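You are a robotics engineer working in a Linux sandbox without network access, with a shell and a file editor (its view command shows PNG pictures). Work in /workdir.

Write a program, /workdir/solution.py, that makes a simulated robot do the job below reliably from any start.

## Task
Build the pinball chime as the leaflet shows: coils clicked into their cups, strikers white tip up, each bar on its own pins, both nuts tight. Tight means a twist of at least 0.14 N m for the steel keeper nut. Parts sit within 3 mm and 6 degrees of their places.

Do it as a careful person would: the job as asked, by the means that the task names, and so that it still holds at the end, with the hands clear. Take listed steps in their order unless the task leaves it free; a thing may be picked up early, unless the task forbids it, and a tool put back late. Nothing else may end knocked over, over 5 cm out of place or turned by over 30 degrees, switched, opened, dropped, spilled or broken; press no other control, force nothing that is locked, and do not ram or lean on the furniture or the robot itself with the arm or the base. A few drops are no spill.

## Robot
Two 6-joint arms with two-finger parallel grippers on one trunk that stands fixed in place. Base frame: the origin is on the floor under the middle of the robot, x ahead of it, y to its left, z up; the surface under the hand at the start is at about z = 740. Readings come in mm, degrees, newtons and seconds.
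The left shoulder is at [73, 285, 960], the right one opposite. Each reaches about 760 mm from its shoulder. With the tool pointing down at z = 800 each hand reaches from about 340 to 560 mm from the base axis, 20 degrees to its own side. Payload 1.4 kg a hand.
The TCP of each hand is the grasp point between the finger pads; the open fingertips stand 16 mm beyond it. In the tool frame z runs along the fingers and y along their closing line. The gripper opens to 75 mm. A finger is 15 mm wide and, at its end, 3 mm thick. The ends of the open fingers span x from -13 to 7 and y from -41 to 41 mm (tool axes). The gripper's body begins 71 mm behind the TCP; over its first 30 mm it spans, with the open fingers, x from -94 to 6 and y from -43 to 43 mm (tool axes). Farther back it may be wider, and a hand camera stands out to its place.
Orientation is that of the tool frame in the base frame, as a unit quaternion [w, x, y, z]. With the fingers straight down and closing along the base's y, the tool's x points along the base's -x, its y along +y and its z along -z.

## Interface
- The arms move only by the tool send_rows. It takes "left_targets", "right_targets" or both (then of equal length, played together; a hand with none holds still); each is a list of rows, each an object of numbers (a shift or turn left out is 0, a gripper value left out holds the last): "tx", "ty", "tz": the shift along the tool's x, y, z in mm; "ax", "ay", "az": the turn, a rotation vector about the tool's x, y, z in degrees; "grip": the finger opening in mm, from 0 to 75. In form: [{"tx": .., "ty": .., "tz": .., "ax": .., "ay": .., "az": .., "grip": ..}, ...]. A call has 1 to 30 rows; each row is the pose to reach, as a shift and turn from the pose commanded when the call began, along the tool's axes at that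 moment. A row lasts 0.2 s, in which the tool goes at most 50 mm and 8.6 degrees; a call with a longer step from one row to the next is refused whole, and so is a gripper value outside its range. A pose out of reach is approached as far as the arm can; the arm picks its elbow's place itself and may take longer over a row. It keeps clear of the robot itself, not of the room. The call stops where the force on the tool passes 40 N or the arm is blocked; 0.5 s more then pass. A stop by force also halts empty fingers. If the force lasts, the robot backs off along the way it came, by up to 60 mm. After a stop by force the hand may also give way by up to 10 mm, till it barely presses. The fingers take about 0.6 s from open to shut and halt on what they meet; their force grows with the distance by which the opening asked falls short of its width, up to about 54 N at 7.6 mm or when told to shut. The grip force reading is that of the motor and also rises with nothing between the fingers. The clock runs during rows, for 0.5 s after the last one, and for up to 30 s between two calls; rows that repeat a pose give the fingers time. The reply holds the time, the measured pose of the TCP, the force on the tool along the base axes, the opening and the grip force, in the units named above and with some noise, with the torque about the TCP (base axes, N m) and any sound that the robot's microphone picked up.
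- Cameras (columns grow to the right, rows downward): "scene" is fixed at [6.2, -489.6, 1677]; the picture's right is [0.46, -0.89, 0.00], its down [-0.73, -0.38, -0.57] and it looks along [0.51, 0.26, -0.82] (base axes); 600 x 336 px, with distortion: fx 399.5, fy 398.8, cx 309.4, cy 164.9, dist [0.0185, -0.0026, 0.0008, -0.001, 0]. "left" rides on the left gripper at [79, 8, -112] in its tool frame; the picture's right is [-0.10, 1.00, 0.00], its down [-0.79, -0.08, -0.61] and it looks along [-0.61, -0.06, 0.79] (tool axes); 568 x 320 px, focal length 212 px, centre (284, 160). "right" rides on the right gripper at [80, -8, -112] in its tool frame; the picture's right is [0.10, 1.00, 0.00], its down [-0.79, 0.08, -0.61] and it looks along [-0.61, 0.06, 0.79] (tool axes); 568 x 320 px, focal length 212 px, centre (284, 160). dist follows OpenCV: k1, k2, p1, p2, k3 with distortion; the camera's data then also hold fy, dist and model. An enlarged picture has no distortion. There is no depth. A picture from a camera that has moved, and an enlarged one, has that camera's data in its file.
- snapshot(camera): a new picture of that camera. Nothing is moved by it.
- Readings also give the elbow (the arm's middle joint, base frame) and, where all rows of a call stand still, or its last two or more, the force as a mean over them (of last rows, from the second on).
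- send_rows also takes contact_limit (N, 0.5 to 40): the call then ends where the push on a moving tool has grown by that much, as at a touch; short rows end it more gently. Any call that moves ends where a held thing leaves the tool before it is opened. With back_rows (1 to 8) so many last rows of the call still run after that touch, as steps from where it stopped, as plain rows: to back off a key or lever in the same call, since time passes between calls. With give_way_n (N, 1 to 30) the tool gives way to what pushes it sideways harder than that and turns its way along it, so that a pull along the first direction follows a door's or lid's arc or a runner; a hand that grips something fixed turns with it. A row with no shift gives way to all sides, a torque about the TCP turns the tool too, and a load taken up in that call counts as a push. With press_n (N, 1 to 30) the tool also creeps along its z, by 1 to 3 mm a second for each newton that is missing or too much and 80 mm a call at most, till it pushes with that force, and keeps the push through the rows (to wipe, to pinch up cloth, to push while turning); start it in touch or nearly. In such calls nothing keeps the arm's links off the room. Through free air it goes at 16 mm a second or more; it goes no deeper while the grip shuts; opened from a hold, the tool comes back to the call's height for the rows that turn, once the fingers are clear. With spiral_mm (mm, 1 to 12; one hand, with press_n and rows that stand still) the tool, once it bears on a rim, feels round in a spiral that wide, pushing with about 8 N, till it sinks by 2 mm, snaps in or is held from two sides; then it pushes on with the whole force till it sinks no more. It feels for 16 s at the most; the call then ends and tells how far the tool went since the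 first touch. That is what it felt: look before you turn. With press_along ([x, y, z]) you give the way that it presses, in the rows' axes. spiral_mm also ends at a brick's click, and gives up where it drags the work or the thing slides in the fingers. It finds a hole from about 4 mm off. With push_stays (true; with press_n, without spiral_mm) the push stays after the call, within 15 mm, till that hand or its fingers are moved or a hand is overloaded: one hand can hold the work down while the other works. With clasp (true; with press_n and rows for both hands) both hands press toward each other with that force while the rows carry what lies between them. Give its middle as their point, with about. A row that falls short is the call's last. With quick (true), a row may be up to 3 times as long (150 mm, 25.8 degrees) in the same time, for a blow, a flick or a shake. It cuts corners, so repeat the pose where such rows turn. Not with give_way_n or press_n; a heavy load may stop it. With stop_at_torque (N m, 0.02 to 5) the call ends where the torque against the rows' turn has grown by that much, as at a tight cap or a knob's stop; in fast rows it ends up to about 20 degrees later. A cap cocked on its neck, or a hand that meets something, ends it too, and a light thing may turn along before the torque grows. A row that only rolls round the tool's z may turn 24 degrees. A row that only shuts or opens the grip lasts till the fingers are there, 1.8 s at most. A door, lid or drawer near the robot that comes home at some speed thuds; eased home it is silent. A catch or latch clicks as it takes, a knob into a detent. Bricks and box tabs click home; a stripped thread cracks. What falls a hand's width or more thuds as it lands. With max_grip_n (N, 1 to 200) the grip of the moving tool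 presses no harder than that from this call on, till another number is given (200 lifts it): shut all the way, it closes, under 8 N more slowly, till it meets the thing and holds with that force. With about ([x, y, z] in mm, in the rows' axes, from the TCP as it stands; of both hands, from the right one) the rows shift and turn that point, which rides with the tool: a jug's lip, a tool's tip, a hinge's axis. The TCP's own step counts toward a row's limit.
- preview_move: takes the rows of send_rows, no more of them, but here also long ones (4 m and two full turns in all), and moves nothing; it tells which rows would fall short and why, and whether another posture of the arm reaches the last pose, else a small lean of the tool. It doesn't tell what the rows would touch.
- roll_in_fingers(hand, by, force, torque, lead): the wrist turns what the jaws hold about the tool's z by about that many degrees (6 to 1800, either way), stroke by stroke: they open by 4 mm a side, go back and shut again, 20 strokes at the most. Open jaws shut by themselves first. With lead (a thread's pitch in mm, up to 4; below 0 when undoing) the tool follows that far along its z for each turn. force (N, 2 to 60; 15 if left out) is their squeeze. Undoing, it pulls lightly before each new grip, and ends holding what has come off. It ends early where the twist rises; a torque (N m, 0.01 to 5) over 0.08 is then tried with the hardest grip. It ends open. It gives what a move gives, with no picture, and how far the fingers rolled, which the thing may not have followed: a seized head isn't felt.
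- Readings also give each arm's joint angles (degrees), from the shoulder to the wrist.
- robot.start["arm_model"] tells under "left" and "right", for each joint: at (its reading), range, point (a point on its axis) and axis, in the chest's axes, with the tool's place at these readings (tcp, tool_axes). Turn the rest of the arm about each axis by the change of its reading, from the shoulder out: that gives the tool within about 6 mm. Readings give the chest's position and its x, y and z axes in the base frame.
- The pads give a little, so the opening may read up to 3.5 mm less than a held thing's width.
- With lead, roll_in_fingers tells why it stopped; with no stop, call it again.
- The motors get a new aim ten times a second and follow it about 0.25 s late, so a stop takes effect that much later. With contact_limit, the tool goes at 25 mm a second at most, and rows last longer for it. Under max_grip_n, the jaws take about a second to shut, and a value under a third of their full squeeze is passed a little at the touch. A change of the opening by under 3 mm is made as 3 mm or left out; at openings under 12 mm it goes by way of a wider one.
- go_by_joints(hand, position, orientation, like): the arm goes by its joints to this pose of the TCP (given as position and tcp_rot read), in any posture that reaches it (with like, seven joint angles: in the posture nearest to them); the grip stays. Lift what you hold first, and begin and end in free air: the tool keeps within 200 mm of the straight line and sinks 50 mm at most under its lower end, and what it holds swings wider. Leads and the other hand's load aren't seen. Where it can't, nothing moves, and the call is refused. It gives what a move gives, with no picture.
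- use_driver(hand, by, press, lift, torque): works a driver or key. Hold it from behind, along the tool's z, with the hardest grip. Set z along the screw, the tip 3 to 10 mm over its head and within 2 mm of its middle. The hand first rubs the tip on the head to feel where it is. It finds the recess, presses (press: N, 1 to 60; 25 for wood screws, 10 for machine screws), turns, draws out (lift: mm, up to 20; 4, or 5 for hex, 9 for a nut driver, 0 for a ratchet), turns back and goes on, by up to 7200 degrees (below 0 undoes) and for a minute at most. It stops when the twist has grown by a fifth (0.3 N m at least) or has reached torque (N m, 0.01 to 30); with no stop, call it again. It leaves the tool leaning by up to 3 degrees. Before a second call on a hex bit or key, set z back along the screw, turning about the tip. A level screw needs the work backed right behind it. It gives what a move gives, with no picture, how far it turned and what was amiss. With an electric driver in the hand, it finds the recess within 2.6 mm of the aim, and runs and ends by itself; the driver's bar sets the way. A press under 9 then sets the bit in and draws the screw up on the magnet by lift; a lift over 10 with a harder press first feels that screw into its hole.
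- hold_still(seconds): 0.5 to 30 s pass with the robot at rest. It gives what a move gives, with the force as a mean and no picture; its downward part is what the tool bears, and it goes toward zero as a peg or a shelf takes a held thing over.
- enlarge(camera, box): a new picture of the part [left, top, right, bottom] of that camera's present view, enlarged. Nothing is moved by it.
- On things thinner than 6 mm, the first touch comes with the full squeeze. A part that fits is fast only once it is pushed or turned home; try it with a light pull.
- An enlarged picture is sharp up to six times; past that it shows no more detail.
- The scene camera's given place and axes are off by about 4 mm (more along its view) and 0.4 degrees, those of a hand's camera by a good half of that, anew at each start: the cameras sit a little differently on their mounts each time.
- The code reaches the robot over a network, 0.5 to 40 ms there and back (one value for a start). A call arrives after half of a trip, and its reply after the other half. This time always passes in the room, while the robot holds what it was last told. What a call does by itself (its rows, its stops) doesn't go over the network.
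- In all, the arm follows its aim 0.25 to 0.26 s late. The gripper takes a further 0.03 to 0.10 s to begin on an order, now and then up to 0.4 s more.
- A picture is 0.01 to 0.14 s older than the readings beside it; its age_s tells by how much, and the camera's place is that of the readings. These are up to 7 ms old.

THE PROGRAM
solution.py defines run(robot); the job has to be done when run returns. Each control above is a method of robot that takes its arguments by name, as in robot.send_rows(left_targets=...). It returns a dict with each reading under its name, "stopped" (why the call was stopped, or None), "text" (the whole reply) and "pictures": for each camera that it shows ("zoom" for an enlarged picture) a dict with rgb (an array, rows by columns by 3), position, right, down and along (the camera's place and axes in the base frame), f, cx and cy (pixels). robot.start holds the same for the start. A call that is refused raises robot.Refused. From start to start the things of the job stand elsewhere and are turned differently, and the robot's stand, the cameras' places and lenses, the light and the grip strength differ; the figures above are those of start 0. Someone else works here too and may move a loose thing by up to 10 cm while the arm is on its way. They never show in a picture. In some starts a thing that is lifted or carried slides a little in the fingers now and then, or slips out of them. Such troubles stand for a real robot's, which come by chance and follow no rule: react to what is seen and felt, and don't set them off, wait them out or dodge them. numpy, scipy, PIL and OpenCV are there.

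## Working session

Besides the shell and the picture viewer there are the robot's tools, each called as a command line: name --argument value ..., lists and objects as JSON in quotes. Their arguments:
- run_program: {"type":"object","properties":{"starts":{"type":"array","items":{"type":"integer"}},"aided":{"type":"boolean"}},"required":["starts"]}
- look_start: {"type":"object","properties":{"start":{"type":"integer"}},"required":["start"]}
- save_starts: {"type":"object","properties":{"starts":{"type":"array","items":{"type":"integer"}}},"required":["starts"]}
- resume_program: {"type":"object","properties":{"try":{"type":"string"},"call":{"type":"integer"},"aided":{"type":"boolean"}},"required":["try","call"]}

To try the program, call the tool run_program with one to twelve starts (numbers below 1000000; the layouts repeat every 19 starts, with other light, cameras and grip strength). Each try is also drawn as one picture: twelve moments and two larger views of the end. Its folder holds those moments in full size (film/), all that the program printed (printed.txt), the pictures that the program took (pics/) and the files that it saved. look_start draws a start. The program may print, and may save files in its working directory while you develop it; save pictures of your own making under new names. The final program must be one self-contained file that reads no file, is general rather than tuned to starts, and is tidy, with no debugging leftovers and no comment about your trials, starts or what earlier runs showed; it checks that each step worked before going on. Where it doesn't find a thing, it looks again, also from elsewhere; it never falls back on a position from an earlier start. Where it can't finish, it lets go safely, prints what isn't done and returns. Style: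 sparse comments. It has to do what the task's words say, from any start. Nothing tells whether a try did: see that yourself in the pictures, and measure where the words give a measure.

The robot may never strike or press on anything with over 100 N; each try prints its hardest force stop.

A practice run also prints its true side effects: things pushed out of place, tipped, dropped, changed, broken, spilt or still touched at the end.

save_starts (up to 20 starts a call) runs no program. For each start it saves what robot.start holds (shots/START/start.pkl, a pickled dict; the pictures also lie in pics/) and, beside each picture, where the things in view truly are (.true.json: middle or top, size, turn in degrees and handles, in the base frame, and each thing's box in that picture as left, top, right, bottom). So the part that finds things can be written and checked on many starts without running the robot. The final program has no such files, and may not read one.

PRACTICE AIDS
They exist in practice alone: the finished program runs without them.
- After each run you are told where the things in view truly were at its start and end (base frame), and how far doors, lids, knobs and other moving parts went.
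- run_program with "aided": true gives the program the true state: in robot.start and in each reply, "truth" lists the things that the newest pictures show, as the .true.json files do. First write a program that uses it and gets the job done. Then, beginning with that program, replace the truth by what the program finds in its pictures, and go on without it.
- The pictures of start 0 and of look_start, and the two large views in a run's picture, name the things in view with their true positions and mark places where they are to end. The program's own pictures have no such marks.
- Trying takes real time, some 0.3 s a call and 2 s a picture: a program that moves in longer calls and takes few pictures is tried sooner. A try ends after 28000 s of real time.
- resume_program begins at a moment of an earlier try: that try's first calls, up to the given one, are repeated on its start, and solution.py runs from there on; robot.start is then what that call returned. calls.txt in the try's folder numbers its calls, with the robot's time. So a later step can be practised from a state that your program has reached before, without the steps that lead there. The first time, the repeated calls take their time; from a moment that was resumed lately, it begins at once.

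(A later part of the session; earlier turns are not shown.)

```bash
cd /workdir; wc -l src/*.py; cat src/a_geo.py src/b_vis.py
```

```text
  106 src/a_geo.py
  326 src/b_vis.py
  152 src/c_parts.py
  314 src/d_arm.py
  142 src/e_things.py
  255 src/f_bench.py
  485 src/g_job.py
 1780 total
"""Builds the pinball chime: coils, strikers, bars, keeper strip, nuts.

Every pick and every placement is servoed with a hand camera: edge models of the parts are
fitted to its pictures, so the held part and its seat are measured in the same view.
"""
from collections import namedtuple
from contextlib import suppress

import cv2
import numpy as np
from scipy.spatial import ConvexHull, cKDTree
from scipy.spatial.transform import Rotation

UP = np.array([0.0, 0.0, 1.0])


# ---------------------------------------------------------------- poses

def rot(v):
    return cv2.Rodrigues(np.radians(np.asarray(v, float)))[0]


def rotvec(R):
    return Rotation.from_matrix(R[:3, :3]).as_rotvec(degrees=True)


def pose(p=(0, 0, 0), R=None):
    T = np.eye(4)
    T[:3, 3] = p
    if R is not None:
        T[:3, :3] = R
    return T


def flat(x, y, z, yaw=0.0):
    return pose((x, y, z), rot((0, 0, yaw)))


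def inv(T):
    return pose(-T[:3, :3].T @ T[:3, 3], T[:3, :3].T)


def apply(T, P):
    return np.asarray(P, float) @ T[:3, :3].T + T[:3, 3]


def nudge(T, d):
    """T shifted and turned along its own axes."""
    return T @ pose(d[:3], rot(d[3:]))


def gap(A, B):
    """The nudge that takes A to B."""
    D = inv(A) @ B
    return np.r_[D[:3, 3], rotvec(D)]


def unit(v):
    v = np.asarray(v, float)
    return v / np.maximum(np.linalg.norm(v, axis=-1, keepdims=True), 1e-9)


def norm(v):
    return float(np.linalg.norm(v))


def wrap(a, period=360.0):
    return (a + period / 2) % period - period / 2


def yaw_of(T):
    return float(np.degrees(np.arctan2(T[1, 0], T[0, 0])))


def lean_of(T):
    return float(np.degrees(np.arccos(np.clip(T[2, 2], -1, 1))))


def bearing(v):
    return float(np.degrees(np.arctan2(v[1], v[0])))


def downward(heading, tilt):
    """Tool axes: the fingers point down, leaning by tilt toward heading, and close level."""
    return rot((0, 0, heading)) @ rot((0, -tilt, 0)) @ np.diag([-1.0, 1.0, -1.0])


def heading_of(T):
    return bearing(T[:3, 1]) - 90


def tilt_of(T):
    return float(np.degrees(np.arctan2(-T[2, 0], -T[2, 2])))


def raised(T, dz):
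    return pose((0, 0, dz)) @ T


def yawed(T, angles):
    return [flat(0, 0, 0, angle) @ T for angle in angles]


def lying(T):
    return abs(T[2, 2]) < 0.7


# ---------------------------------------------------------------- edge models

# How a surface differs from what lies beside it: brightness, red over green, yellow over blue.
LIGHT, DARK, RED, YELLOW, ANY = (1, 0, 0), (-1, 0, 0), (0, 1, 0), (0, 0, 1), (0, 0, 0)
CHANNELS = np.array([[1 / 3, 1 / 3, 1 / 3], [1, -1, 0], [0.5, 0.5, -1]], np.float32)
FAR, BOTH, NEAR = 1, 0, -1


class Shape:
    """Edge samples and occluding solids of an upright thing, in its own axes."""

    def __init__(self):
        self.marks = np.zeros((0, 14))
        self.walls = np.zeros((0, 9))
        self.rods = np.zeros((0, 5))
        self.boxes = np.zeros((0, 6))

    def mark(self, points, tangent, outward, tone, side=BOTH, weight=1.0):
        n = len(points)
        rows = [np.broadcast_to(np.asarray(v, float), (n, 3)) for v in (points, tangent, outward, tone)]
        self.marks = np.vstack([self.marks, np.c_[np.hstack(rows), np.full(n, side), np.full(n, weight)]])

    def circle(self, x, y, z, r, tone, side=BOTH, hole=False, weight=1.0, n=None):
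        n = n or int(np.clip(round(r) * 4, 16, 40))
        a = (np.arange(n) + 0.5) * 2 * np.pi / n
        out = np.c_[np.cos(a), np.sin(a), 0 * a]
        self.mark(out * r + (x, y, z), np.cross(UP, out), -out if hole else out, tone, side, weight)

    def line(self, a, b, outward, tone, side=BOTH, step=5.0, weight=1.0):
        a, b = np.array(a, float), np.array(b, float)
        n = max(2, round(norm(b - a) / step))
        self.mark(a + ((np.arange(n) + 0.5) / n)[:, None] * (b - a), unit(b - a), outward, tone, side, weight)

    def outline(self, x, y, z, w, l, corner, tone, side=BOTH, step=5.0, weight=1.0):
        c = np.array([x, y, z], float)
        for s in (-1, 1):
            ends = min(step, (w - 2 * corner) / 5), min(step, (l - 2 * corner) / 5)
            self.line(c + (corner - w / 2, s * l / 2, 0), c + (w / 2 - corner, s * l / 2, 0),
                      (0, s, 0), tone, side, ends[0], weight)
            self.line(c + (s * w / 2, corner - l / 2, 0), c + (s * w / 2, l / 2 - corner, 0),
                      (s, 0, 0), tone, side, ends[1], weight)

    def wall(self, x, y, z0, z1, r, tone, n=5, weight=1.0):
        zs = z0 + (np.arange(n) + 0.5) / n * (z1 - z0)
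        self.walls = np.vstack([self.walls] + [(x, y, z, r, s, *tone, weight) for z in zs for s in (-1, 1)])

    def rod(self, x, y, z0, z1, r):
        self.rods = np.vstack([self.rods, (x, y, z0, z1, r)])

    def box(self, x, y, z0, z1, w, l):
        self.boxes = np.vstack([self.boxes, (x - w / 2, y - l / 2, z0, x + w / 2, y + l / 2, z1)])

    def add(self, other, at, weight=1.0):
        """Includes another shape, shifted by at."""
        x, y, z = at
        marks, walls = other.marks.copy(), other.walls.copy()
        marks[:, :3] += at
        walls[:, :3] += at
        marks[:, -1] *= weight
        walls[:, -1] *= weight
        if weight:
            self.marks, self.walls = np.vstack([self.marks, marks]), np.vstack([self.walls, walls])
        self.rods = np.vstack([self.rods, other.rods + (x, y, z, z, 0)])
        self.boxes = np.vstack([self.boxes, other.boxes + (x, y, z, x, y, z)])
        return self

    def cloud(self):
        """Points on the solids' tops and sides."""
        points = []
        for x, y, z0, z1, r in self.rods:
            a = np.linspace(0, 2 * np.pi, int(r) + 4, endpoint=False)
            points += [np.c_[x + k * np.cos(a), y + k * np.sin(a), 0 * a + z]
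                       for k, z in [(r, z) for z in np.arange(z1, z0, -6.0)] + [(r / 2, z1)]]
        for x0, y0, _, x1, y1, z in self.boxes:
            grid = np.meshgrid(*(np.linspace(a, b, int((b - a) / 8) + 2) for a, b in ((x0, x1), (y0, y1))), z)
            points.append(np.reshape(grid, (3, -1)).T)
        return np.vstack(points)

    def corners(self):
        low, high = self.marks[:, :3].min(0), self.marks[:, :3].max(0)
        return np.array([(x, y, z) for x in (low[0], high[0]) for y in (low[1], high[1]) for z in (0, high[2])])

    def edges(self, eye):
        """Points, tangents, outward ways, tones, weights, and which of them face the eye."""
        m, w = self.marks, self.walls
        facing = np.sum(unit(m[:, :3] - eye) * m[:, 6:9], 1)
        shown = (m[:, 12] == BOTH) | (facing * m[:, 12] > 0.03)
        to_eye = eye[:2] - w[:, :2]
        a = np.arctan2(to_eye[:, 1], to_eye[:, 0])
        a = a + w[:, 4] * np.arccos(np.minimum(w[:, 3] / np.maximum(np.hypot(*to_eye.T), 1e-6), 1))
        out = np.c_[np.cos(a), np.sin(a), 0 * a]
        return (np.vstack([m[:, :3], w[:, :3] + out * w[:, 3:4]]),
                np.vstack([m[:, 3:6], np.tile(UP, (len(w), 1))]), np.vstack([m[:, 6:9], out]),
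                np.vstack([m[:, 9:12], w[:, 5:8]]), np.r_[m[:, 13], w[:, 8]],
                np.r_[shown, np.hypot(*to_eye.T) > 2 * w[:, 3]])

    def hides(self, P, eye, grow=-0.2):
        """Which points a solid hides from the eye."""
        D = eye - P
        D = np.where(np.abs(D) < 1e-6, 1e-6, D)[:, None]
        P = P[:, None]
        r = self.rods
        o = P[..., :2] - r[:, :2]
        a, b = np.sum(D[..., :2] ** 2, -1), np.sum(o * D[..., :2], -1)
        root = b * b - a * (np.sum(o * o, -1) - (r[:, 4] + grow) ** 2)
        half = np.sqrt(np.maximum(root, 0))
        t0, t1 = (r[:, 2] - grow - P[..., 2]) / D[..., 2], (r[:, 3] + grow - P[..., 2]) / D[..., 2]
        first = np.maximum(np.maximum((-b - half) / a, np.minimum(t0, t1)), 0)
        last = np.minimum(np.minimum((-b + half) / a, np.maximum(t0, t1)), 1)
        hidden = ((root > 0) & (first < last)).any(1)
        t0, t1 = (self.boxes[:, :3] - grow - P) / D, (self.boxes[:, 3:] + grow - P) / D
        first, last = np.minimum(t0, t1).max(-1), np.maximum(t0, t1).min(-1)
        return hidden | (np.maximum(first, 0) < np.minimum(last, 1)).any(1)


# ---------------------------------------------------------------- pictures

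class Picture:
    def __init__(self, data):
        self.rgb = np.asarray(data["rgb"])
        self.f, self.c = float(data["f"]), np.array([data["cx"], data["cy"]], float) - 0.5
        self.size = np.array(self.rgb.shape[1::-1])
        self.tones = cv2.GaussianBlur(self.rgb.astype(np.float32) @ CHANNELS.T, (0, 0), 0.8)
        U, _, V = np.linalg.svd(np.array([data["right"], data["down"], data["along"]], float).T)
        self.pose = pose(data["position"], U @ V)

    def project(self, X):
        return self.f * X[..., :2] / np.maximum(X[..., 2:], 1e-3) + self.c

    def holds(self, X, margin):
        uv = self.project(X)
        return (X[..., 2] > 10) & (uv >= margin).all(-1) & (uv <= self.size - 1 - margin).all(-1)

    def sample(self, uv):
        uv = uv.astype(np.float32)
        return cv2.remap(self.tones, uv[..., 0], uv[..., 1], cv2.INTER_LINEAR, borderMode=cv2.BORDER_REPLICATE)


class View:
    """Pictures from one camera place, and what is known to stand in the way."""

    def __init__(self, pictures, veil=()):
        self.pictures = sorted(pictures, key=lambda p: p.f)
        self.veil = list(veil)
        self.solids = []

    def veiled(self, X):
        u = X[:, :2] / np.maximum(X[:, 2:], 1e-3)
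        hidden = np.zeros(len(X), bool)
        for hull in self.veil:
            e = np.roll(hull, -1, 0) - hull
            d = u[:, None] - hull
            hidden |= (e[:, 0] * d[..., 1] - e[:, 1] * d[..., 0] >= 0).all(1)
        return hidden

    def blocked(self, X):
        hidden = self.veiled(X)
        for shape, T in self.solids:
            back = inv(T)
            hidden |= shape.hides(apply(back, X), back[:3, 3], 1.0)
        return hidden

    def source(self, X, margin=4):
        """For each point the sharpest picture that shows it, or -1."""
        which = np.full(X.shape[:-1], -1)
        for k, picture in enumerate(self.pictures):
            which[picture.holds(X, margin)] = k
        return which

    def tones(self, X):
        which = self.source(X, 0)
        out = np.zeros(X.shape, np.float32)
        for k, picture in enumerate(self.pictures):
            if (which == k).any():
                out[which == k] = picture.sample(picture.project(X))[which == k]
        return out, which

    def skin(self, T, r, heights):
        """Tones on the near side of a cylinder, by height and angle; NaN where it is not seen."""
        a = np.radians(bearing(inv(T)[:3, 3]) + np.arange(-60, 61, 3))
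        X = apply(T, np.dstack(np.broadcast_arrays(r * np.cos(a), r * np.sin(a), np.array(heights)[:, None])))
        tones, which = self.tones(X)
        tones[(which < 0) | self.blocked(X.reshape(-1, 3)).reshape(which.shape)] = np.nan
        return tones

    def visible(self, shape, T):
        """The edge samples of a shape at T (camera axes) that can be seen."""
        eye = inv(T)[:3, 3]
        P, tangent, out, tone, weight, shown = shape.edges(eye)
        X = apply(T, P)
        u = X[:, :2] / np.maximum(X[:, 2:], 1e-3)
        along, across = ((v @ T[:3, :3].T) for v in (tangent, out))
        along, across = (v[:, :2] - u * v[:, 2:] for v in (along, across))
        normal = unit(along[:, ::-1] * (1, -1))
        normal *= np.where(np.sum(normal * across, 1) < 0, -1, 1)[:, None]
        shown = shown & (self.source(X) >= 0) & (np.hypot(*along.T) > 0.15)
        k = np.flatnonzero(shown)
        k = k[~(shape.hides(P[k] + 0.4 * out[k], eye) | self.blocked(X[k]))]
        return k, P[k], X[k], normal[k], tone[k], weight[k]

    def find_edges(self, X, normal, tone, reach):
        """Offsets (mm) and strengths of the likeliest steps across each expected edge."""
        offset, strength = np.zeros((len(X), 4)), np.zeros((len(X), 4))
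        which, grain = self.source(X), np.ones(len(X))
        for k, picture in enumerate(self.pictures):
            i = np.flatnonzero(which == k)
            if not len(i):
                continue
            grain[i] = X[i, 2] / picture.f
            half = int(np.clip(reach / np.median(grain[i]), 3, 50)) + 2
            s = np.arange(-half, half + 1)
            uv = picture.project(X[i])[:, None] + s[:, None] * normal[i, None]
            side = 1.5 * normal[i, None, ::-1] * (1, -1)
            line = (picture.sample(uv) + picture.sample(uv + side) + picture.sample(uv - side)) / 3
            step = (line[:, :-2] - line[:, 2:]) / (line[:, 1:-1, :1] + 25)
            r = np.where(tone[i].any(1)[:, None], np.sum(step * tone[i, None], -1),
                         np.sqrt(np.sum(step ** 2 * (1, 0.5, 0.3), -1)))
            a, b, c = r[:, :-2], r[:, 1:-1], r[:, 2:]
            peak = np.where((b > a) & (b >= c) & (b > 0), b, 0)
            peak = peak * (peak > 0.3 * cv2.dilate(peak, np.ones((1, 9), np.uint8)))
            place = s[2:-2] + 0.5 * (a - c) / np.minimum(a - 2 * b + c, -1e-6)
            best = np.argsort(-peak * np.exp(-(s[2:-2] / half) ** 2), 1)[:, :4]
            peak = np.take_along_axis(peak, best, 1)
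            offset[i] = np.where(peak > 0, np.take_along_axis(place, best, 1), 0) * grain[i, None]
            strength[i] = peak ** 3 / (peak ** 3 + 0.055 ** 3)
        return offset, strength, grain


class Fit:
    """A shape's pose in camera axes, refined on the edges of a view.

    sigma is the trust in the start pose along the shape's axes (mm, degrees), about pivot.
    score is the share of the visible edges that was found; whole, the share of all edges of the worse half.
    """

    def __init__(self, view, shape, T, sigma, reach, pivot=(0, 0, 0)):
        self.T, self.score, self.whole, self.count, self.info = T, 0.0, 0.0, 0, np.zeros((6, 6))
        shift = pose(pivot)
        start, prior = T @ shift, np.diag(1 / np.asarray(sigma, float) ** 2)
        T, width = start, reach / 2
        for _ in range(14):
            _, P, X, normal, tone, weight = view.visible(shape, T @ inv(shift))
            if len(P) < 6:
                return
            offset, strength, grain = view.find_edges(X, normal, tone, 2.5 * width)
            sharp = 0.1 + 0.7 * grain
            way = np.c_[normal, -np.sum(normal * X[:, :2], 1) / X[:, 2]] @ T[:3, :3]
            J = np.c_[way, np.radians(np.cross(P - pivot, way))]
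            away, d = gap(start, T), np.zeros(6)
            spread = np.maximum(width, sharp)[:, None]
            for _ in range(4):
                like = strength * np.exp(-0.5 * ((offset - (J @ d)[:, None]) / spread) ** 2)
                total = like.sum(1)
                aim = (like * offset).sum(1) / np.maximum(total, 1e-9)
                w = weight * total / (total + 0.25) / np.maximum(0.4 * width, sharp) ** 2 / 4
                info = J.T @ (J * w[:, None])
                d = np.linalg.solve(info + prior, J.T @ (w * aim) - prior @ away)
            T = nudge(T, d)
            if width < 0.2 and np.abs(J @ d).mean() < 0.02:
                break
            width *= 0.6
        near = weight * (strength * np.exp(-0.5 * ((offset - (J @ d)[:, None]) / (1.3 * sharp[:, None])) ** 2)).max(1)
        self.T, self.info, self.count = T @ inv(shift), info, len(P)
        self.score = float(near.sum() / weight.sum())
        eye = inv(self.T)[:3, 3]
        every, _, out, _, weights, shown = shape.edges(eye)
        shown &= ~shape.hides(every + 0.4 * out, eye)
        axis = int(np.argmax(np.ptp(every[:, :2], axis=0) * (1, 1.2)))
        self.whole = min(near @ (k * P[:, axis] > 0) / max(weights @ (shown & (k * every[:, axis] > 0)), 1) for k in (-1, 1))


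def seek(view, camera, shape, centre, reach, poses, cell, count=6):
    """Likely places within reach of centre for a shape in one of the poses, by edge matching on level planes."""
    eye = camera[:3, 3] - centre
    pad = int(np.hypot(*apply(poses[0], shape.corners())[:, :2].T).max() / cell) + 3
    n = int(reach / cell)
    grid = np.arange(-n - pad, n + pad + 1) * cell
    gx, gy = np.meshgrid(grid + centre[0], grid + centre[1])
    slopes, maps = {}, {}

    def response(z, tone, sector):
        if z not in slopes:
            X = apply(inv(camera), np.dstack([gx, gy, np.full(gx.shape, centre[2] + z)]))
            tones, which = view.tones(X)
            seen = np.where(view.veiled(X.reshape(-1, 3)).reshape(gx.shape), 0, which + 1).astype(np.uint8)
            box = np.ones((3, 3), np.uint8)
            whole = (seen > 0) & (cv2.dilate(seen, box) == cv2.erode(seen, box))
            scale = whole[..., None] / (cv2.blur(tones[..., 0], (3, 3))[..., None] + 25) / 4
            slopes[z] = [(cv2.Sobel(tones, -1, *d) * scale).astype(np.float32) for d in ((1, 0), (0, 1))], seen > 0
        if (z, tone, sector) not in maps:
            (sx, sy), seen = slopes[z]
            c, s = np.float32(np.cos(sector * np.pi / 8)), np.float32(np.sin(sector * np.pi / 8))
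            across, along = -(c * sx + s * sy), c * sy - s * sx
            if any(tone):
                r = across @ np.float32(tone) - 1.2 * np.abs(along @ np.float32(tone))
            else:
                w = np.float32((1, 0.5, 0.3))
                r = np.sqrt(across ** 2 @ w) - 1.2 * np.sqrt(along ** 2 @ w)
            r = cv2.dilate(np.clip(r * 120, 0, 12).astype(np.uint8), np.ones((3, 3), np.uint8))
            maps[z, tone, sector] = np.where(seen, r, 4).astype(np.uint16)
        return maps[z, tone, sector]

    best, which = np.zeros((2 * n + 1,) * 2), np.zeros((2 * n + 1,) * 2, int)
    for k, T in enumerate(poses):
        local = apply(inv(T), eye)
        P, tangent, out, tones, weight, shown = shape.edges(local)
        share = np.cumsum(weight * (shown & ~shape.hides(P + 0.4 * out, local) & (np.abs(tangent @ T[2, :3]) < 0.8)))
        used = np.searchsorted(share, (np.arange(140) + 0.5) / 140 * share[-1])
        P, tangent, out = apply(T, P[used]), tangent[used] @ T[:3, :3].T, out[used] @ T[:3, :3].T
        ray = (P - eye) / (P - eye)[:, 2:]
        normals = np.cross(tangent - ray * tangent[:, 2:], UP)
        normals *= np.where(np.sum(normals * (out - ray * out[:, 2:]), 1) < 0, -1, 1)[:, None]
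        total = np.zeros(best.shape, np.uint16)
        for p, normal, tone in zip(P, normals, tones[used]):
            i, j = np.round(p[:2] / cell).astype(int) + pad
            r = response(round(p[2] / cell) * cell, tuple(tone), round(bearing(normal) / 22.5) % 16)
            total += r[j:j + 2 * n + 1, i:i + 2 * n + 1]
        total = cv2.blur(total.astype(np.float32), (3, 3))
        which, best = np.where(total > best, k, which), np.maximum(total, best)
    found = []
    for _ in range(count):
        j, i = np.unravel_index(best.argmax(), best.shape)
        found.append(pose(centre + cell * np.array([i - n, j - n, 0])) @ poses[which[j, i]])
        cv2.circle(best, (int(i), int(j)), int(3 + 4 / cell), 0, -1)
    return found
```

```bash
cd /workdir; cat src/c_parts.py src/d_arm.py
```

```text
# ---------------------------------------------------------------- the parts (mm; origins at their feet)

TABLE = 740.0
PLATE, RING, GROMMET, PIN_TOP, SHOULDER, STUD_TOP = 6.0, 12.6, 66.2, 80.0, 72.7, 87.5
BLOCK_TOP, RAILS = 21.0, 14.0
BACK_ROW, STUD_X, NUT_SEAT = 40.0, 100.0, SHOULDER + 5
TIGHT = 0.14  # N m
# Per note: its place across the frame, the length of its bar and the span of the bar's holes.
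NOTES = {"long": (-56.0, 170.0, 94.0), "medium": (0.0, 150.0, 83.0), "short": (56.0, 130.0, 72.0)}


def frame_shape():
    s = Shape()
    s.box(0, 0, 0, PLATE, 230, 140)
    s.outline(0, 0, PLATE, 230, 140, 7, RED, FAR, 4)
    s.outline(0, 0, PLATE, 230, 140, 7, ANY, NEAR, 4)
    for x, _, span in NOTES.values():
        s.circle(x, BACK_ROW - span / 2, RING, 19.48, LIGHT)
        s.circle(x, BACK_ROW - span / 2, RING, 16.26, LIGHT, hole=True)
        s.rod(x, BACK_ROW - span / 2, PLATE, RING - 0.5, 16)
        s.outline(x + 18.05, -61.94, PLATE, 20.34, 8.28, 0.5, LIGHT)
        for y in (BACK_ROW - span, BACK_ROW):
            s.rod(x, y, PLATE, GROMMET - 2.8, 4.5)
            s.wall(x, y, 22, GROMMET - 3, 4.5, ANY, weight=0.5)
            s.rod(x, y, GROMMET - 2.84, GROMMET, 6.78)
            s.circle(x, y, GROMMET, 6.78, RED, FAR)
            s.circle(x, y, GROMMET - 2.84, 6.78, RED, NEAR)
            s.rod(x, y, GROMMET, PIN_TOP - 0.7, 2.5)
            s.wall(x, y, GROMMET, PIN_TOP - 1.5, 2.54, ANY, 6)
            s.circle(x, y, PIN_TOP - 0.94, 2.51, ANY, FAR)
    for x in (-STUD_X, STUD_X):
        s.rod(x, BACK_ROW, PLATE, SHOULDER, 6)
        s.wall(x, BACK_ROW, 22, SHOULDER, 6.0, ANY, 8)
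        s.circle(x, BACK_ROW, SHOULDER, 6.0, ANY)
        s.rod(x, BACK_ROW, SHOULDER, STUD_TOP - 0.7, 2.4)
        s.wall(x, BACK_ROW, SHOULDER, STUD_TOP - 1.5, 2.42, ANY, 8)
        s.circle(x, BACK_ROW, STUD_TOP - 0.93, 2.5, ANY, FAR)
    return s


def block_shape():
    s = Shape()
    s.box(0, 0, 0, BLOCK_TOP, 190, 200)
    s.outline(0, 0, BLOCK_TOP, 190, 200, 6, YELLOW, FAR, 4)
    s.outline(0, 0, BLOCK_TOP, 190, 200, 6, ANY, NEAR, 4)
    s.outline(0, 0, 1, 190, 200, 6, YELLOW, NEAR, 6)
    return s


def coil_shape():
    s = Shape()
    s.rod(0, 0, 0, 37, 15.45)
    s.rod(0, 0, 37, 39.8, 15.9)
    s.circle(0, 0, 39.7, 15.98, ANY, FAR)
    s.circle(0, 0, 39.7, 5.7, LIGHT, hole=True)
    s.circle(0, 0, 37.0, 15.98, LIGHT, NEAR)
    s.wall(0, 0, 6, 34, 15.53, YELLOW, 12)
    s.circle(0, 0, 35.0, 15.53, (0, 1, -0.5), NEAR)
    s.circle(0, 0, 5.0, 15.53, (0, -1, 0.5), NEAR)
    return s


def striker_shape():
    s = Shape()
    s.rod(0, 0, 0, 53, 5.4)
    s.wall(0, 0, 2, 47, 5.48, ANY, 24)
    s.wall(0, 0, 48.2, 52.3, 5.46, ANY, 5)
    s.circle(0, 0, 47.7, 5.46, ANY, NEAR)
    s.circle(0, 0, 55.8, 3.08, ANY)
    s.circle(0, 0, 0.7, 5.48, ANY, NEAR)
    return s


def nut_shape():
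    s = Shape()
    s.rod(0, 0, 0, 4.1, 6.4)
    s.rod(0, 0, 4.4, 13.7, 9.2)
    s.circle(0, 0, 14, 9.17, ANY)
    s.circle(0, 0, 14, 2.7, ANY, hole=True, weight=1.5)
    s.wall(0, 0, 5, 12.5, 9.97, ANY, 6, 0.5)
    s.circle(0, 0, 4.2, 9.57, ANY, NEAR, weight=0.5)
    s.wall(0, 0, 0.6, 3.6, 6.5, ANY, 4)
    s.circle(0, 0, 0, 6.5, ANY, NEAR)
    return s


def tumbled_shape(kind):
    """A round part as it shows from any side."""
    sections, circles = {
        "coil": ([(0, 39.8, 15.53, YELLOW)],
                 [(0.1, 15.98), (0.1, 5.7), (5, 15.53), (35, 15.53), (39.7, 15.98), (39.7, 5.7)]),
        "striker": ([(0, 53, 5.48, ANY)], [(0.1, 5.3), (47.7, 5.48), (55.8, 3.08)]),
        "nut": ([(0, 4.2, 6.5, ANY), (4.2, 14, 9.9, ANY)], [(0, 6.4), (0, 2.7), (4.2, 9.3), (14, 9.2), (14, 2.7)])}[kind]
    s = Shape()
    for low, high, r, tone in sections:
        inset = min(0.15 * (high - low), 0.4 * r)
        s.rod(0, 0, low, high, 0.97 * r)
        s.wall(0, 0, low + inset, high - inset, r, tone, int((high - low) / 2) + 1)
    for z, r in circles:
        s.circle(0, 0, z, r, ANY)
    return s


def bar_shape(length, span):
    s = Shape()
    s.box(0, 0, 0, 4, 31.6, length - 2)
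    s.outline(0, 0, 4, 32, length, 4, ANY, step=4)
    s.outline(0, 0, 0, 32, length, 4, ANY, NEAR, step=6, weight=0.5)
    s.marks[np.abs(s.marks[:, 7]) > 0.9, 13] *= 3
    for y in (-span / 2, span / 2):
        s.circle(0, y, 4, 2.98, LIGHT, hole=True, n=24)
    return s


def strip_shape():
    s = Shape()
    s.box(0, 0, 0, 5, 222, 19.6)
    s.outline(0, 0, 5, 224, 20, 4, RED, FAR, 4)
    s.outline(0, 0, 0, 224, 20, 4, RED, NEAR, 4)
    for x, r in ((-STUD_X, 2.95), (-56, 3.46), (0, 3.46), (56, 3.46), (STUD_X, 2.95)):
        s.circle(x, 0, 5, r, RED, hole=True, n=20)
    return s


def finger_shape(width):
    """The fingers' outlines as a hand camera sees them, in tool axes."""
    s = Shape()
    for k in (-1, 1):
        for a, b, out, step in (((7.7, 2.25, 8.5), (7.7, 5.55, -9.5), (0, k, 0), 1.5),
                                ((7.9, 7.07, -16.5), (7.9, 20.9, -49.5), (0, k, 0), 3),
                                ((7.7, 1.0, 11.5), (7.7, 1.6, 11.5), UP, 0.05),
                                ((-17.4, 0, 0.5), (-26.5, 0, -14.5), (0, -k, 0), 2),
                                ((-26.5, 0, -14.5), (-39.5, 0, -34.5), (0, -k, 0), 3)):
            a, b = ((x, k * (width / 2 + u), z) for x, u, z in (a, b))
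            s.line(a, b, out, DARK, step=step)
    return s


def hand_pieces(width):
    """Convex pieces of the fingers, then of the gripper's body and camera, in tool axes."""
    tip = [(8, 0, 12.5), (8, 2.5, 12.5), (5, 0, 16), (-7, 0, 16), (-7, 3, 16), (5, 3, 16)]
    knee = [(8, 0, -12), (8, 6.5, -12), (-26, 0, -12), (-26, 6.5, -12)]
    flare = [(8, 0, -45), (8, 20, -45), (-50, 0, -45), (-50, 20, -45)]
    root = [(8, 0, -71), (8, 26, -71), (8, 25, -56), (-94, 0, -71), (-94, 26, -71), (-94, 26, -60), (-94, 0, -60)]
    pieces = [np.array([(x, k * (width / 2 + u), z) for x, u, z in a + b], float)
              for k in (-1, 1) for a, b in ((tip, knee), (knee, flare), (flare, root))]
    for xs, ys, zs in (((-94, 6), (-43, 43), (-101, -63)), ((-90, -2), (-50, 50), (-200, -80)),
                       ((62, 100), (-24, 24), (-136, -98))):
        pieces.append(np.array([(x, y, z) for x in xs for y in ys for z in zs], float))
    return pieces


# ---------------------------------------------------------------- the arms

class Failed(Exception):
    pass


class Hopeless(Failed):
    """Trying again would not help."""


class Lost(Failed):
    """A thing is not where it was thought to be."""

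    def __init__(self, thing):
        super().__init__(f"the {thing.name} was lost from sight")
        self.thing = thing


class Chain:
    """Kinematics of one arm."""
    JOINTS = [0, 1, 3, 4, 5, 6]

    def __init__(self, model, chest):
        self.zero, self.range, points, axes = (np.array(model[k], float)[self.JOINTS]
                                               for k in ("at", "range", "point", "axis"))
        self.points, self.axes = points + chest, unit(axes)
        U, _, V = np.linalg.svd(np.array(model["tool_axes"], float).T)
        self.tool = pose(np.array(model["tcp"]) + chest, U @ V)
        self.base = self.points[0]

    def forward(self, q):
        """The tool's pose and its Jacobian (base axes, per degree)."""
        R, t, axes, points = np.eye(3), np.zeros(3), np.zeros((6, 3)), np.zeros((6, 3))
        for i in range(6):
            axes[i], points[i] = R @ self.axes[i], R @ self.points[i] + t
            R = R @ rot(self.axes[i] * (q[i] - self.zero[i]))
            t = points[i] - R @ self.points[i]
        T = pose(t, R) @ self.tool
        return T, np.vstack([np.radians(np.cross(axes, T[:3, 3] - points)).T, axes.T])

    def inverse(self, T):
        """Joint angles for a tool pose, or None; they are not held to the joints' ranges."""
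        way = bearing(T[:3, 3] - self.base)
        q = np.array([way * self.axes[0, 2], 40, 70, 50, 90, 0])
        start, J = self.forward(q)
        q[5] = wrap(heading_of(T) - heading_of(start)) * np.sign(J[5, 5])
        scale = np.array([1, 1, 1, 4, 4, 4.0])
        stretched = 0
        for _ in range(30):
            now, J = self.forward(q)
            e = np.r_[T[:3, 3] - now[:3, 3], np.degrees(cv2.Rodrigues(T[:3, :3] @ now[:3, :3].T)[0][:, 0])] * scale
            if np.abs(e).max() < 0.05:
                return q
            J = J * scale[:, None]
            d = np.linalg.solve(J.T @ J + 0.01 * np.eye(6), J.T @ e)
            q = q + d * min(1, 25 / np.abs(d).max())
            q[2], stretched = max(q[2], 18), stretched + (q[2] < 18)
            if stretched > 3:
                break
        return None

    def room(self, q):
        """Degrees left to the nearest joint limit, or to a nearly straight elbow, where the arm lurches."""
        return float(min((q - self.range[:, 0]).min(), (self.range[:, 1] - q).min(), 0.7 * (q[2] - 29)))


class Arm:
    """One arm. Poses are true ones: the readings corrected by joint errors learnt from the camera."""
    STIFFNESS = np.array([80, 80, 80, 10.5, 10.5, 10.5])  # N m a radian

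    def __init__(self, robot, side, state):
        self.robot, self.side, self.state = robot, side, state
        self.chain = Chain(robot.start["arm_model"][side], np.array(robot.start["chest position"], float))
        self.lens = Picture(robot.start["pictures"][side])
        self.mount = inv(self.read) @ self.lens.pose
        self.errors = np.zeros(6)
        self.doubt = np.diag([1.0, 1.5, 1.5, 2.0, 2.0, 2.5, 6.0, 6.0, 1.0]) ** 2
        self.anchor, self.anchor_place, self.heard = None, None, ""
        self.load, self.held, self.parked = None, None, None
        self.aim, self.lag = self.read, np.eye(4)

    def reading(self, name):
        return self.state[f"{self.side}_{name}"]

    @property
    def read(self):
        w, x, y, z = self.reading("tcp_rot")
        return pose(self.reading("position"), Rotation.from_quat([x, y, z, w]).as_matrix())

    @property
    def joints(self):
        return np.array(self.reading("joint angles"), float)[Chain.JOINTS]

    @property
    def width(self):
        return float(self.reading("grip_width"))

    @property
    def wrench(self):
        return np.r_[self.reading("wrist_force"), self.reading("torque")]

    @property
    def tool(self):
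        q = self.joints
        return self.chain.forward(q + self.errors)[0] @ inv(self.chain.forward(q)[0]) @ self.read

    @property
    def camera(self):
        return self.tool @ self.mount

    def room(self, T):
        """How far (degrees) the arm is from its limits at T; the other arm's corner is out of bounds."""
        q = self.chain.inverse(T)
        if q is None or norm(T[:2, 3] - self.chain.base[:2] * (1, -1)) < 300:
            return -99.0
        return min(self.chain.room(q - self.errors), self.chain.room(q) + 2)

    def lowest(self, T):
        """The height of the lowest point of the hand and its load, with the tool at T."""
        points = hand_pieces(self.width) + ([apply(self.held, self.load.own.corners())] if self.load else [])
        return float(apply(T, np.vstack(points))[:, 2].min())

    def as_read(self, T):
        """What the readings will be with the tool at T."""
        q = self.chain.inverse(T)
        q = self.joints if q is None else q - self.errors
        return self.chain.forward(q)[0] @ inv(self.chain.forward(q + self.errors)[0]) @ T

    def take(self, reply):
        self.state.update({k: v for k, v in reply.items() if k != "pictures"})
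        self.heard += " ".join(line for line in reply["text"].splitlines() if line.startswith("heard"))
        if reply["stopped"] or "out of reach" in reply["text"]:
            self.aim = self.read
        if self.load and self.width < self.load.width / 2:
            raise Lost(self.load)
        return not reply["stopped"] and "out of reach" not in reply["text"]

    def send(self, steps, grip=None, **options):
        rows = [dict(zip(("tx", "ty", "tz", "ax", "ay", "az"), map(float, d))) for d in steps]
        if grip is not None:
            for row in rows:
                row["grip"] = float(np.clip(grip, 0, 75))
        reply = self.robot.send_rows(**{self.side + "_targets": rows}, **options)
        self.aim = nudge(self.aim, steps[-1])
        return self.take(reply)

    def line(self, start, goal, step, turn=7.0):
        """A way for the TCP, straight but round the shoulder; the hand turns as if each joint turned evenly."""
        a, b, d = self.chain.inverse(start), self.chain.inverse(goal), gap(start, goal)
        centre = self.chain.base[:2]
        nearest = min(240, norm(start[:2, 3] - centre), norm(goal[:2, 3] - centre))

        def at(s):
            T = nudge(start, s * d)
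            T[:2, 3] = centre + unit(T[:2, 3] - centre) * max(nearest, norm(T[:2, 3] - centre))
            if a is not None and b is not None and s < 0.999:
                T[:3, :3] = self.chain.forward(a + s * (b - a))[0][:3, :3]
            return T

        swing = sum(norm(gap(at(s), at(s + 0.25))[3:]) for s in (0, 0.25, 0.5, 0.75))
        n = int(np.ceil(max(norm(d[:3]) / step, swing / turn, 1e-3) * 1.1))
        speeds = [1] * n if step < 8 or n < 2 else [0.4, 0.8] + [1] * (n - 2) + [0.75, 0.45, 0.15]
        return [at(s) for s in np.cumsum(speeds) / sum(speeds)]

    def steer(self, path, grip=None, **options):
        """Leads the aim on through poses (as read); says whether it got to the end."""
        rows = []
        for A, B in zip([self.aim] + path, path):
            d = gap(A, B)
            n = int(max(norm(d[:3]) / 45, norm(d[3:]) / 8.3)) + 1
            rows += [nudge(A, d * (k + 1) / n) for k in range(n)]
        while rows:
            steps = np.array([gap(self.aim, T) for T in rows[:30]])
            far = np.linalg.norm(np.diff(steps[:, 3:], axis=0), axis=1) > 8.5
            n = 1 + int(np.argmax(np.r_[far, True]))
            if not self.send(steps[:n], grip, **options):
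                return False
            rows = rows[n:]
        return True

    def move(self, goal, step=35.0, grip=None, **options):
        return self.steer(self.line(self.aim, self.as_read(goal) @ self.lag, step), grip, **options)

    def lift(self, by, step=4.0):
        return self.steer(self.line(self.aim, raised(self.aim, by), step))

    def ramp(self, low, high, wrist, grip, step):
        """Comes down with each joint turning its usual way, so that friction always leaves the same lag."""
        way = np.where(low >= high, 1, -1)
        way[[0, 4, 5]] = 1
        slack = way * np.array([0.4, 0.35, 0.35, wrist, wrist, wrist])
        path = [self.chain.forward(low + (high - low) * s - slack * max(0, 1.5 * s - 0.5))[0]
                for s in np.linspace(1, 0, 7)]
        done = self.steer(self.line(self.aim, path[0], step) + path + path[-1:], grip)
        self.lag = inv(self.read) @ self.aim
        return done

    def approach(self, goal, grip=None, step=16.0):
        low, high = (self.chain.inverse(raised(self.as_read(goal) @ self.lag, dz)) for dz in (0, 12))
        return self.move(goal, 8, grip) if low is None or high is None else self.ramp(low, high, 1.2, grip, step)

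    def trim(self, point, shift, grip=None):
        """Shifts a point of the hand with the wrist joints at rest, which is more exact."""
        q = self.chain.inverse(self.aim)
        if q is None:
            return self.steer([pose(shift) @ self.aim], grip)
        local = apply(inv(self.tool), point)
        place = lambda joints: apply(self.chain.forward(joints + self.errors)[0], local)
        J = np.array([place(q + 0.1 * e) - place(q) for e in np.eye(6)[:3]]).T / 0.1
        low, high = (q + np.r_[np.linalg.solve(J.T @ J + 0.05 * np.eye(3), J.T @ d), 0, 0, 0] for d in (shift, shift + 10 * UP))
        return self.ramp(low, high, 0, grip, 16)

    def pushing(self, point, forces, slant=0.0):
        """Aims at which a blocked point of the hand pushes down with these forces.

        The joints are so soft that an aim straight below the hand would push it far outward.
        """
        q, way = self.joints, slant * unit((point - self.chain.base) * (1, 1, 0)) - UP
        T, J = self.chain.forward(q)
        torques = np.r_[np.degrees(way), np.cross(point - self.tool[:3, 3], way)] @ J / 1000
        return [self.chain.forward(q + force * np.degrees(torques / self.STIFFNESS))[0] @ inv(T) @ self.aim
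                for force in forces]

    def jaws(self, width, force=None):
        options = {} if force is None else {"max_grip_n": force}
        return self.send([np.zeros(6)] * (2 if width > self.width else 4), width, **options)

    def settle(self):
        """Waits till the arm has stopped swaying."""
        for _ in range(4):
            before = self.read[:3, 3]
            self.take(self.robot.hold_still(seconds=0.5))
            if norm(self.read[:3, 3] - before) < 0.5:
                break

    def picture(self, box=None):
        if box is None:
            return Picture(self.robot.snapshot(camera=self.side)["pictures"][self.side])
        return Picture(self.robot.enlarge(camera=self.side, box=[int(v + 0.5) for v in box])["pictures"]["zoom"])

    def look(self, *details, wide=False):
        """A view with one enlarged picture for each set of points (base frame)."""
        self.settle()
        pictures, size = [], self.lens.size.astype(float)
        for points in details:
            X = apply(inv(self.camera), points)
            uv = np.clip(self.lens.project(X[X[:, 2] > 10]), 0, size)
            if not len(uv):
                continue
            span = size * np.clip((np.ptp(uv, axis=0) + 12).dot(np.diag(1 / size)).max(), 1 / 5.5, 1)
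            if span[0] > 0.85 * size[0]:
                wide = True
                continue
            corner = np.clip((uv.min(0) + uv.max(0) - span) / 2, 0, size - span)
            pictures.append(self.picture((*corner, *(corner + span))))
        if wide or not pictures:
            pictures.append(self.picture())
        return View(pictures, self.veil())

    def look_round(self):
        wide, (w, h) = self.look().pictures, self.lens.size
        zooms = [self.picture((x * w, y * h, (x + 0.38) * w, (y + 0.38) * h)) for x in (0, 0.31, 0.62) for y in (0, 0.35)]
        return View(wide + zooms, self.veil())

    def veil(self):
        """Outlines of the hand in its own camera's picture."""
        veil = []
        for piece in hand_pieces(self.width)[:-1]:
            X = apply(inv(self.mount), piece)
            u = X[:, :2] / np.maximum(X[:, 2:], 5)
            u = (u[:, None] + 0.007 * np.array([(1, 1), (1, -1), (-1, 1), (-1, -1)])).reshape(-1, 2)
            veil.append(u[ConvexHull(u).vertices])
        return veil

    def find_mount(self):
        """Measures where the camera sits, from its picture of the open fingers."""
        shape = finger_shape(self.width)
        tips = [apply(self.tool, shape.marks[shape.marks[:, 1] * k > 0, :3]) for k in (-1, 1)]
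        view = View(self.look(*tips, wide=True).pictures)
        fit = Fit(View(view.pictures[:1]), shape, inv(self.mount), (3, 3, 3, 0.01, 0.01, 0.01), 6)
        fit = Fit(view, shape, fit.T, (2, 2, 2, 0.01, 0.01, 0.01), 1.5)
        good = fit.score > 0.6 and norm(gap(inv(self.mount), fit.T)[:3]) < 12
        if good:
            self.mount = inv(fit.T)
        return good

    def learn(self, thing, fit):
        """Kalman step on the joint errors, from a sighting of a thing that stands level."""
        if self.anchor is not thing:
            self.anchor, self.anchor_place = thing, np.r_[thing.T[:2, 3], yaw_of(thing.T)]
            self.doubt[6:], self.doubt[:, 6:] = 0, 0
            self.doubt[6:, 6:] = np.diag([8.0, 8.0, 1.5]) ** 2
        self.doubt += np.diag([0.05] * 6 + [0.2, 0.2, 0.05]) ** 2
        q, read = self.joints, self.read

        def mismatch(x):
            tool = self.chain.forward(q + x[:6])[0] @ inv(self.chain.forward(q)[0]) @ read
            return gap(tool @ self.mount @ fit.T, flat(x[6], x[7], thing.level, x[8]))

        x = np.r_[self.errors, self.anchor_place]
        r = mismatch(x)
        H = np.array([mismatch(x + 0.1 * e) - r for e in np.eye(9)]).T / 0.1
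        noise = np.linalg.inv(fit.info + 1e-4 * np.eye(6)) + np.diag([1, 1, 1, 0.25, 0.25, 0.25]) ** 2
        if r @ np.linalg.solve(H @ self.doubt @ H.T + noise, r) > 25:
            self.doubt[6:, 6:] += np.diag([200.0, 200.0, 40.0]) ** 2
        S = H @ self.doubt @ H.T + noise
        if r @ np.linalg.solve(S, r) > 60:
            return
        K = self.doubt @ H.T @ np.linalg.inv(S)
        x -= K @ r
        self.doubt -= K @ H @ self.doubt
        self.errors, self.anchor_place = x[:6], x[6:]
```

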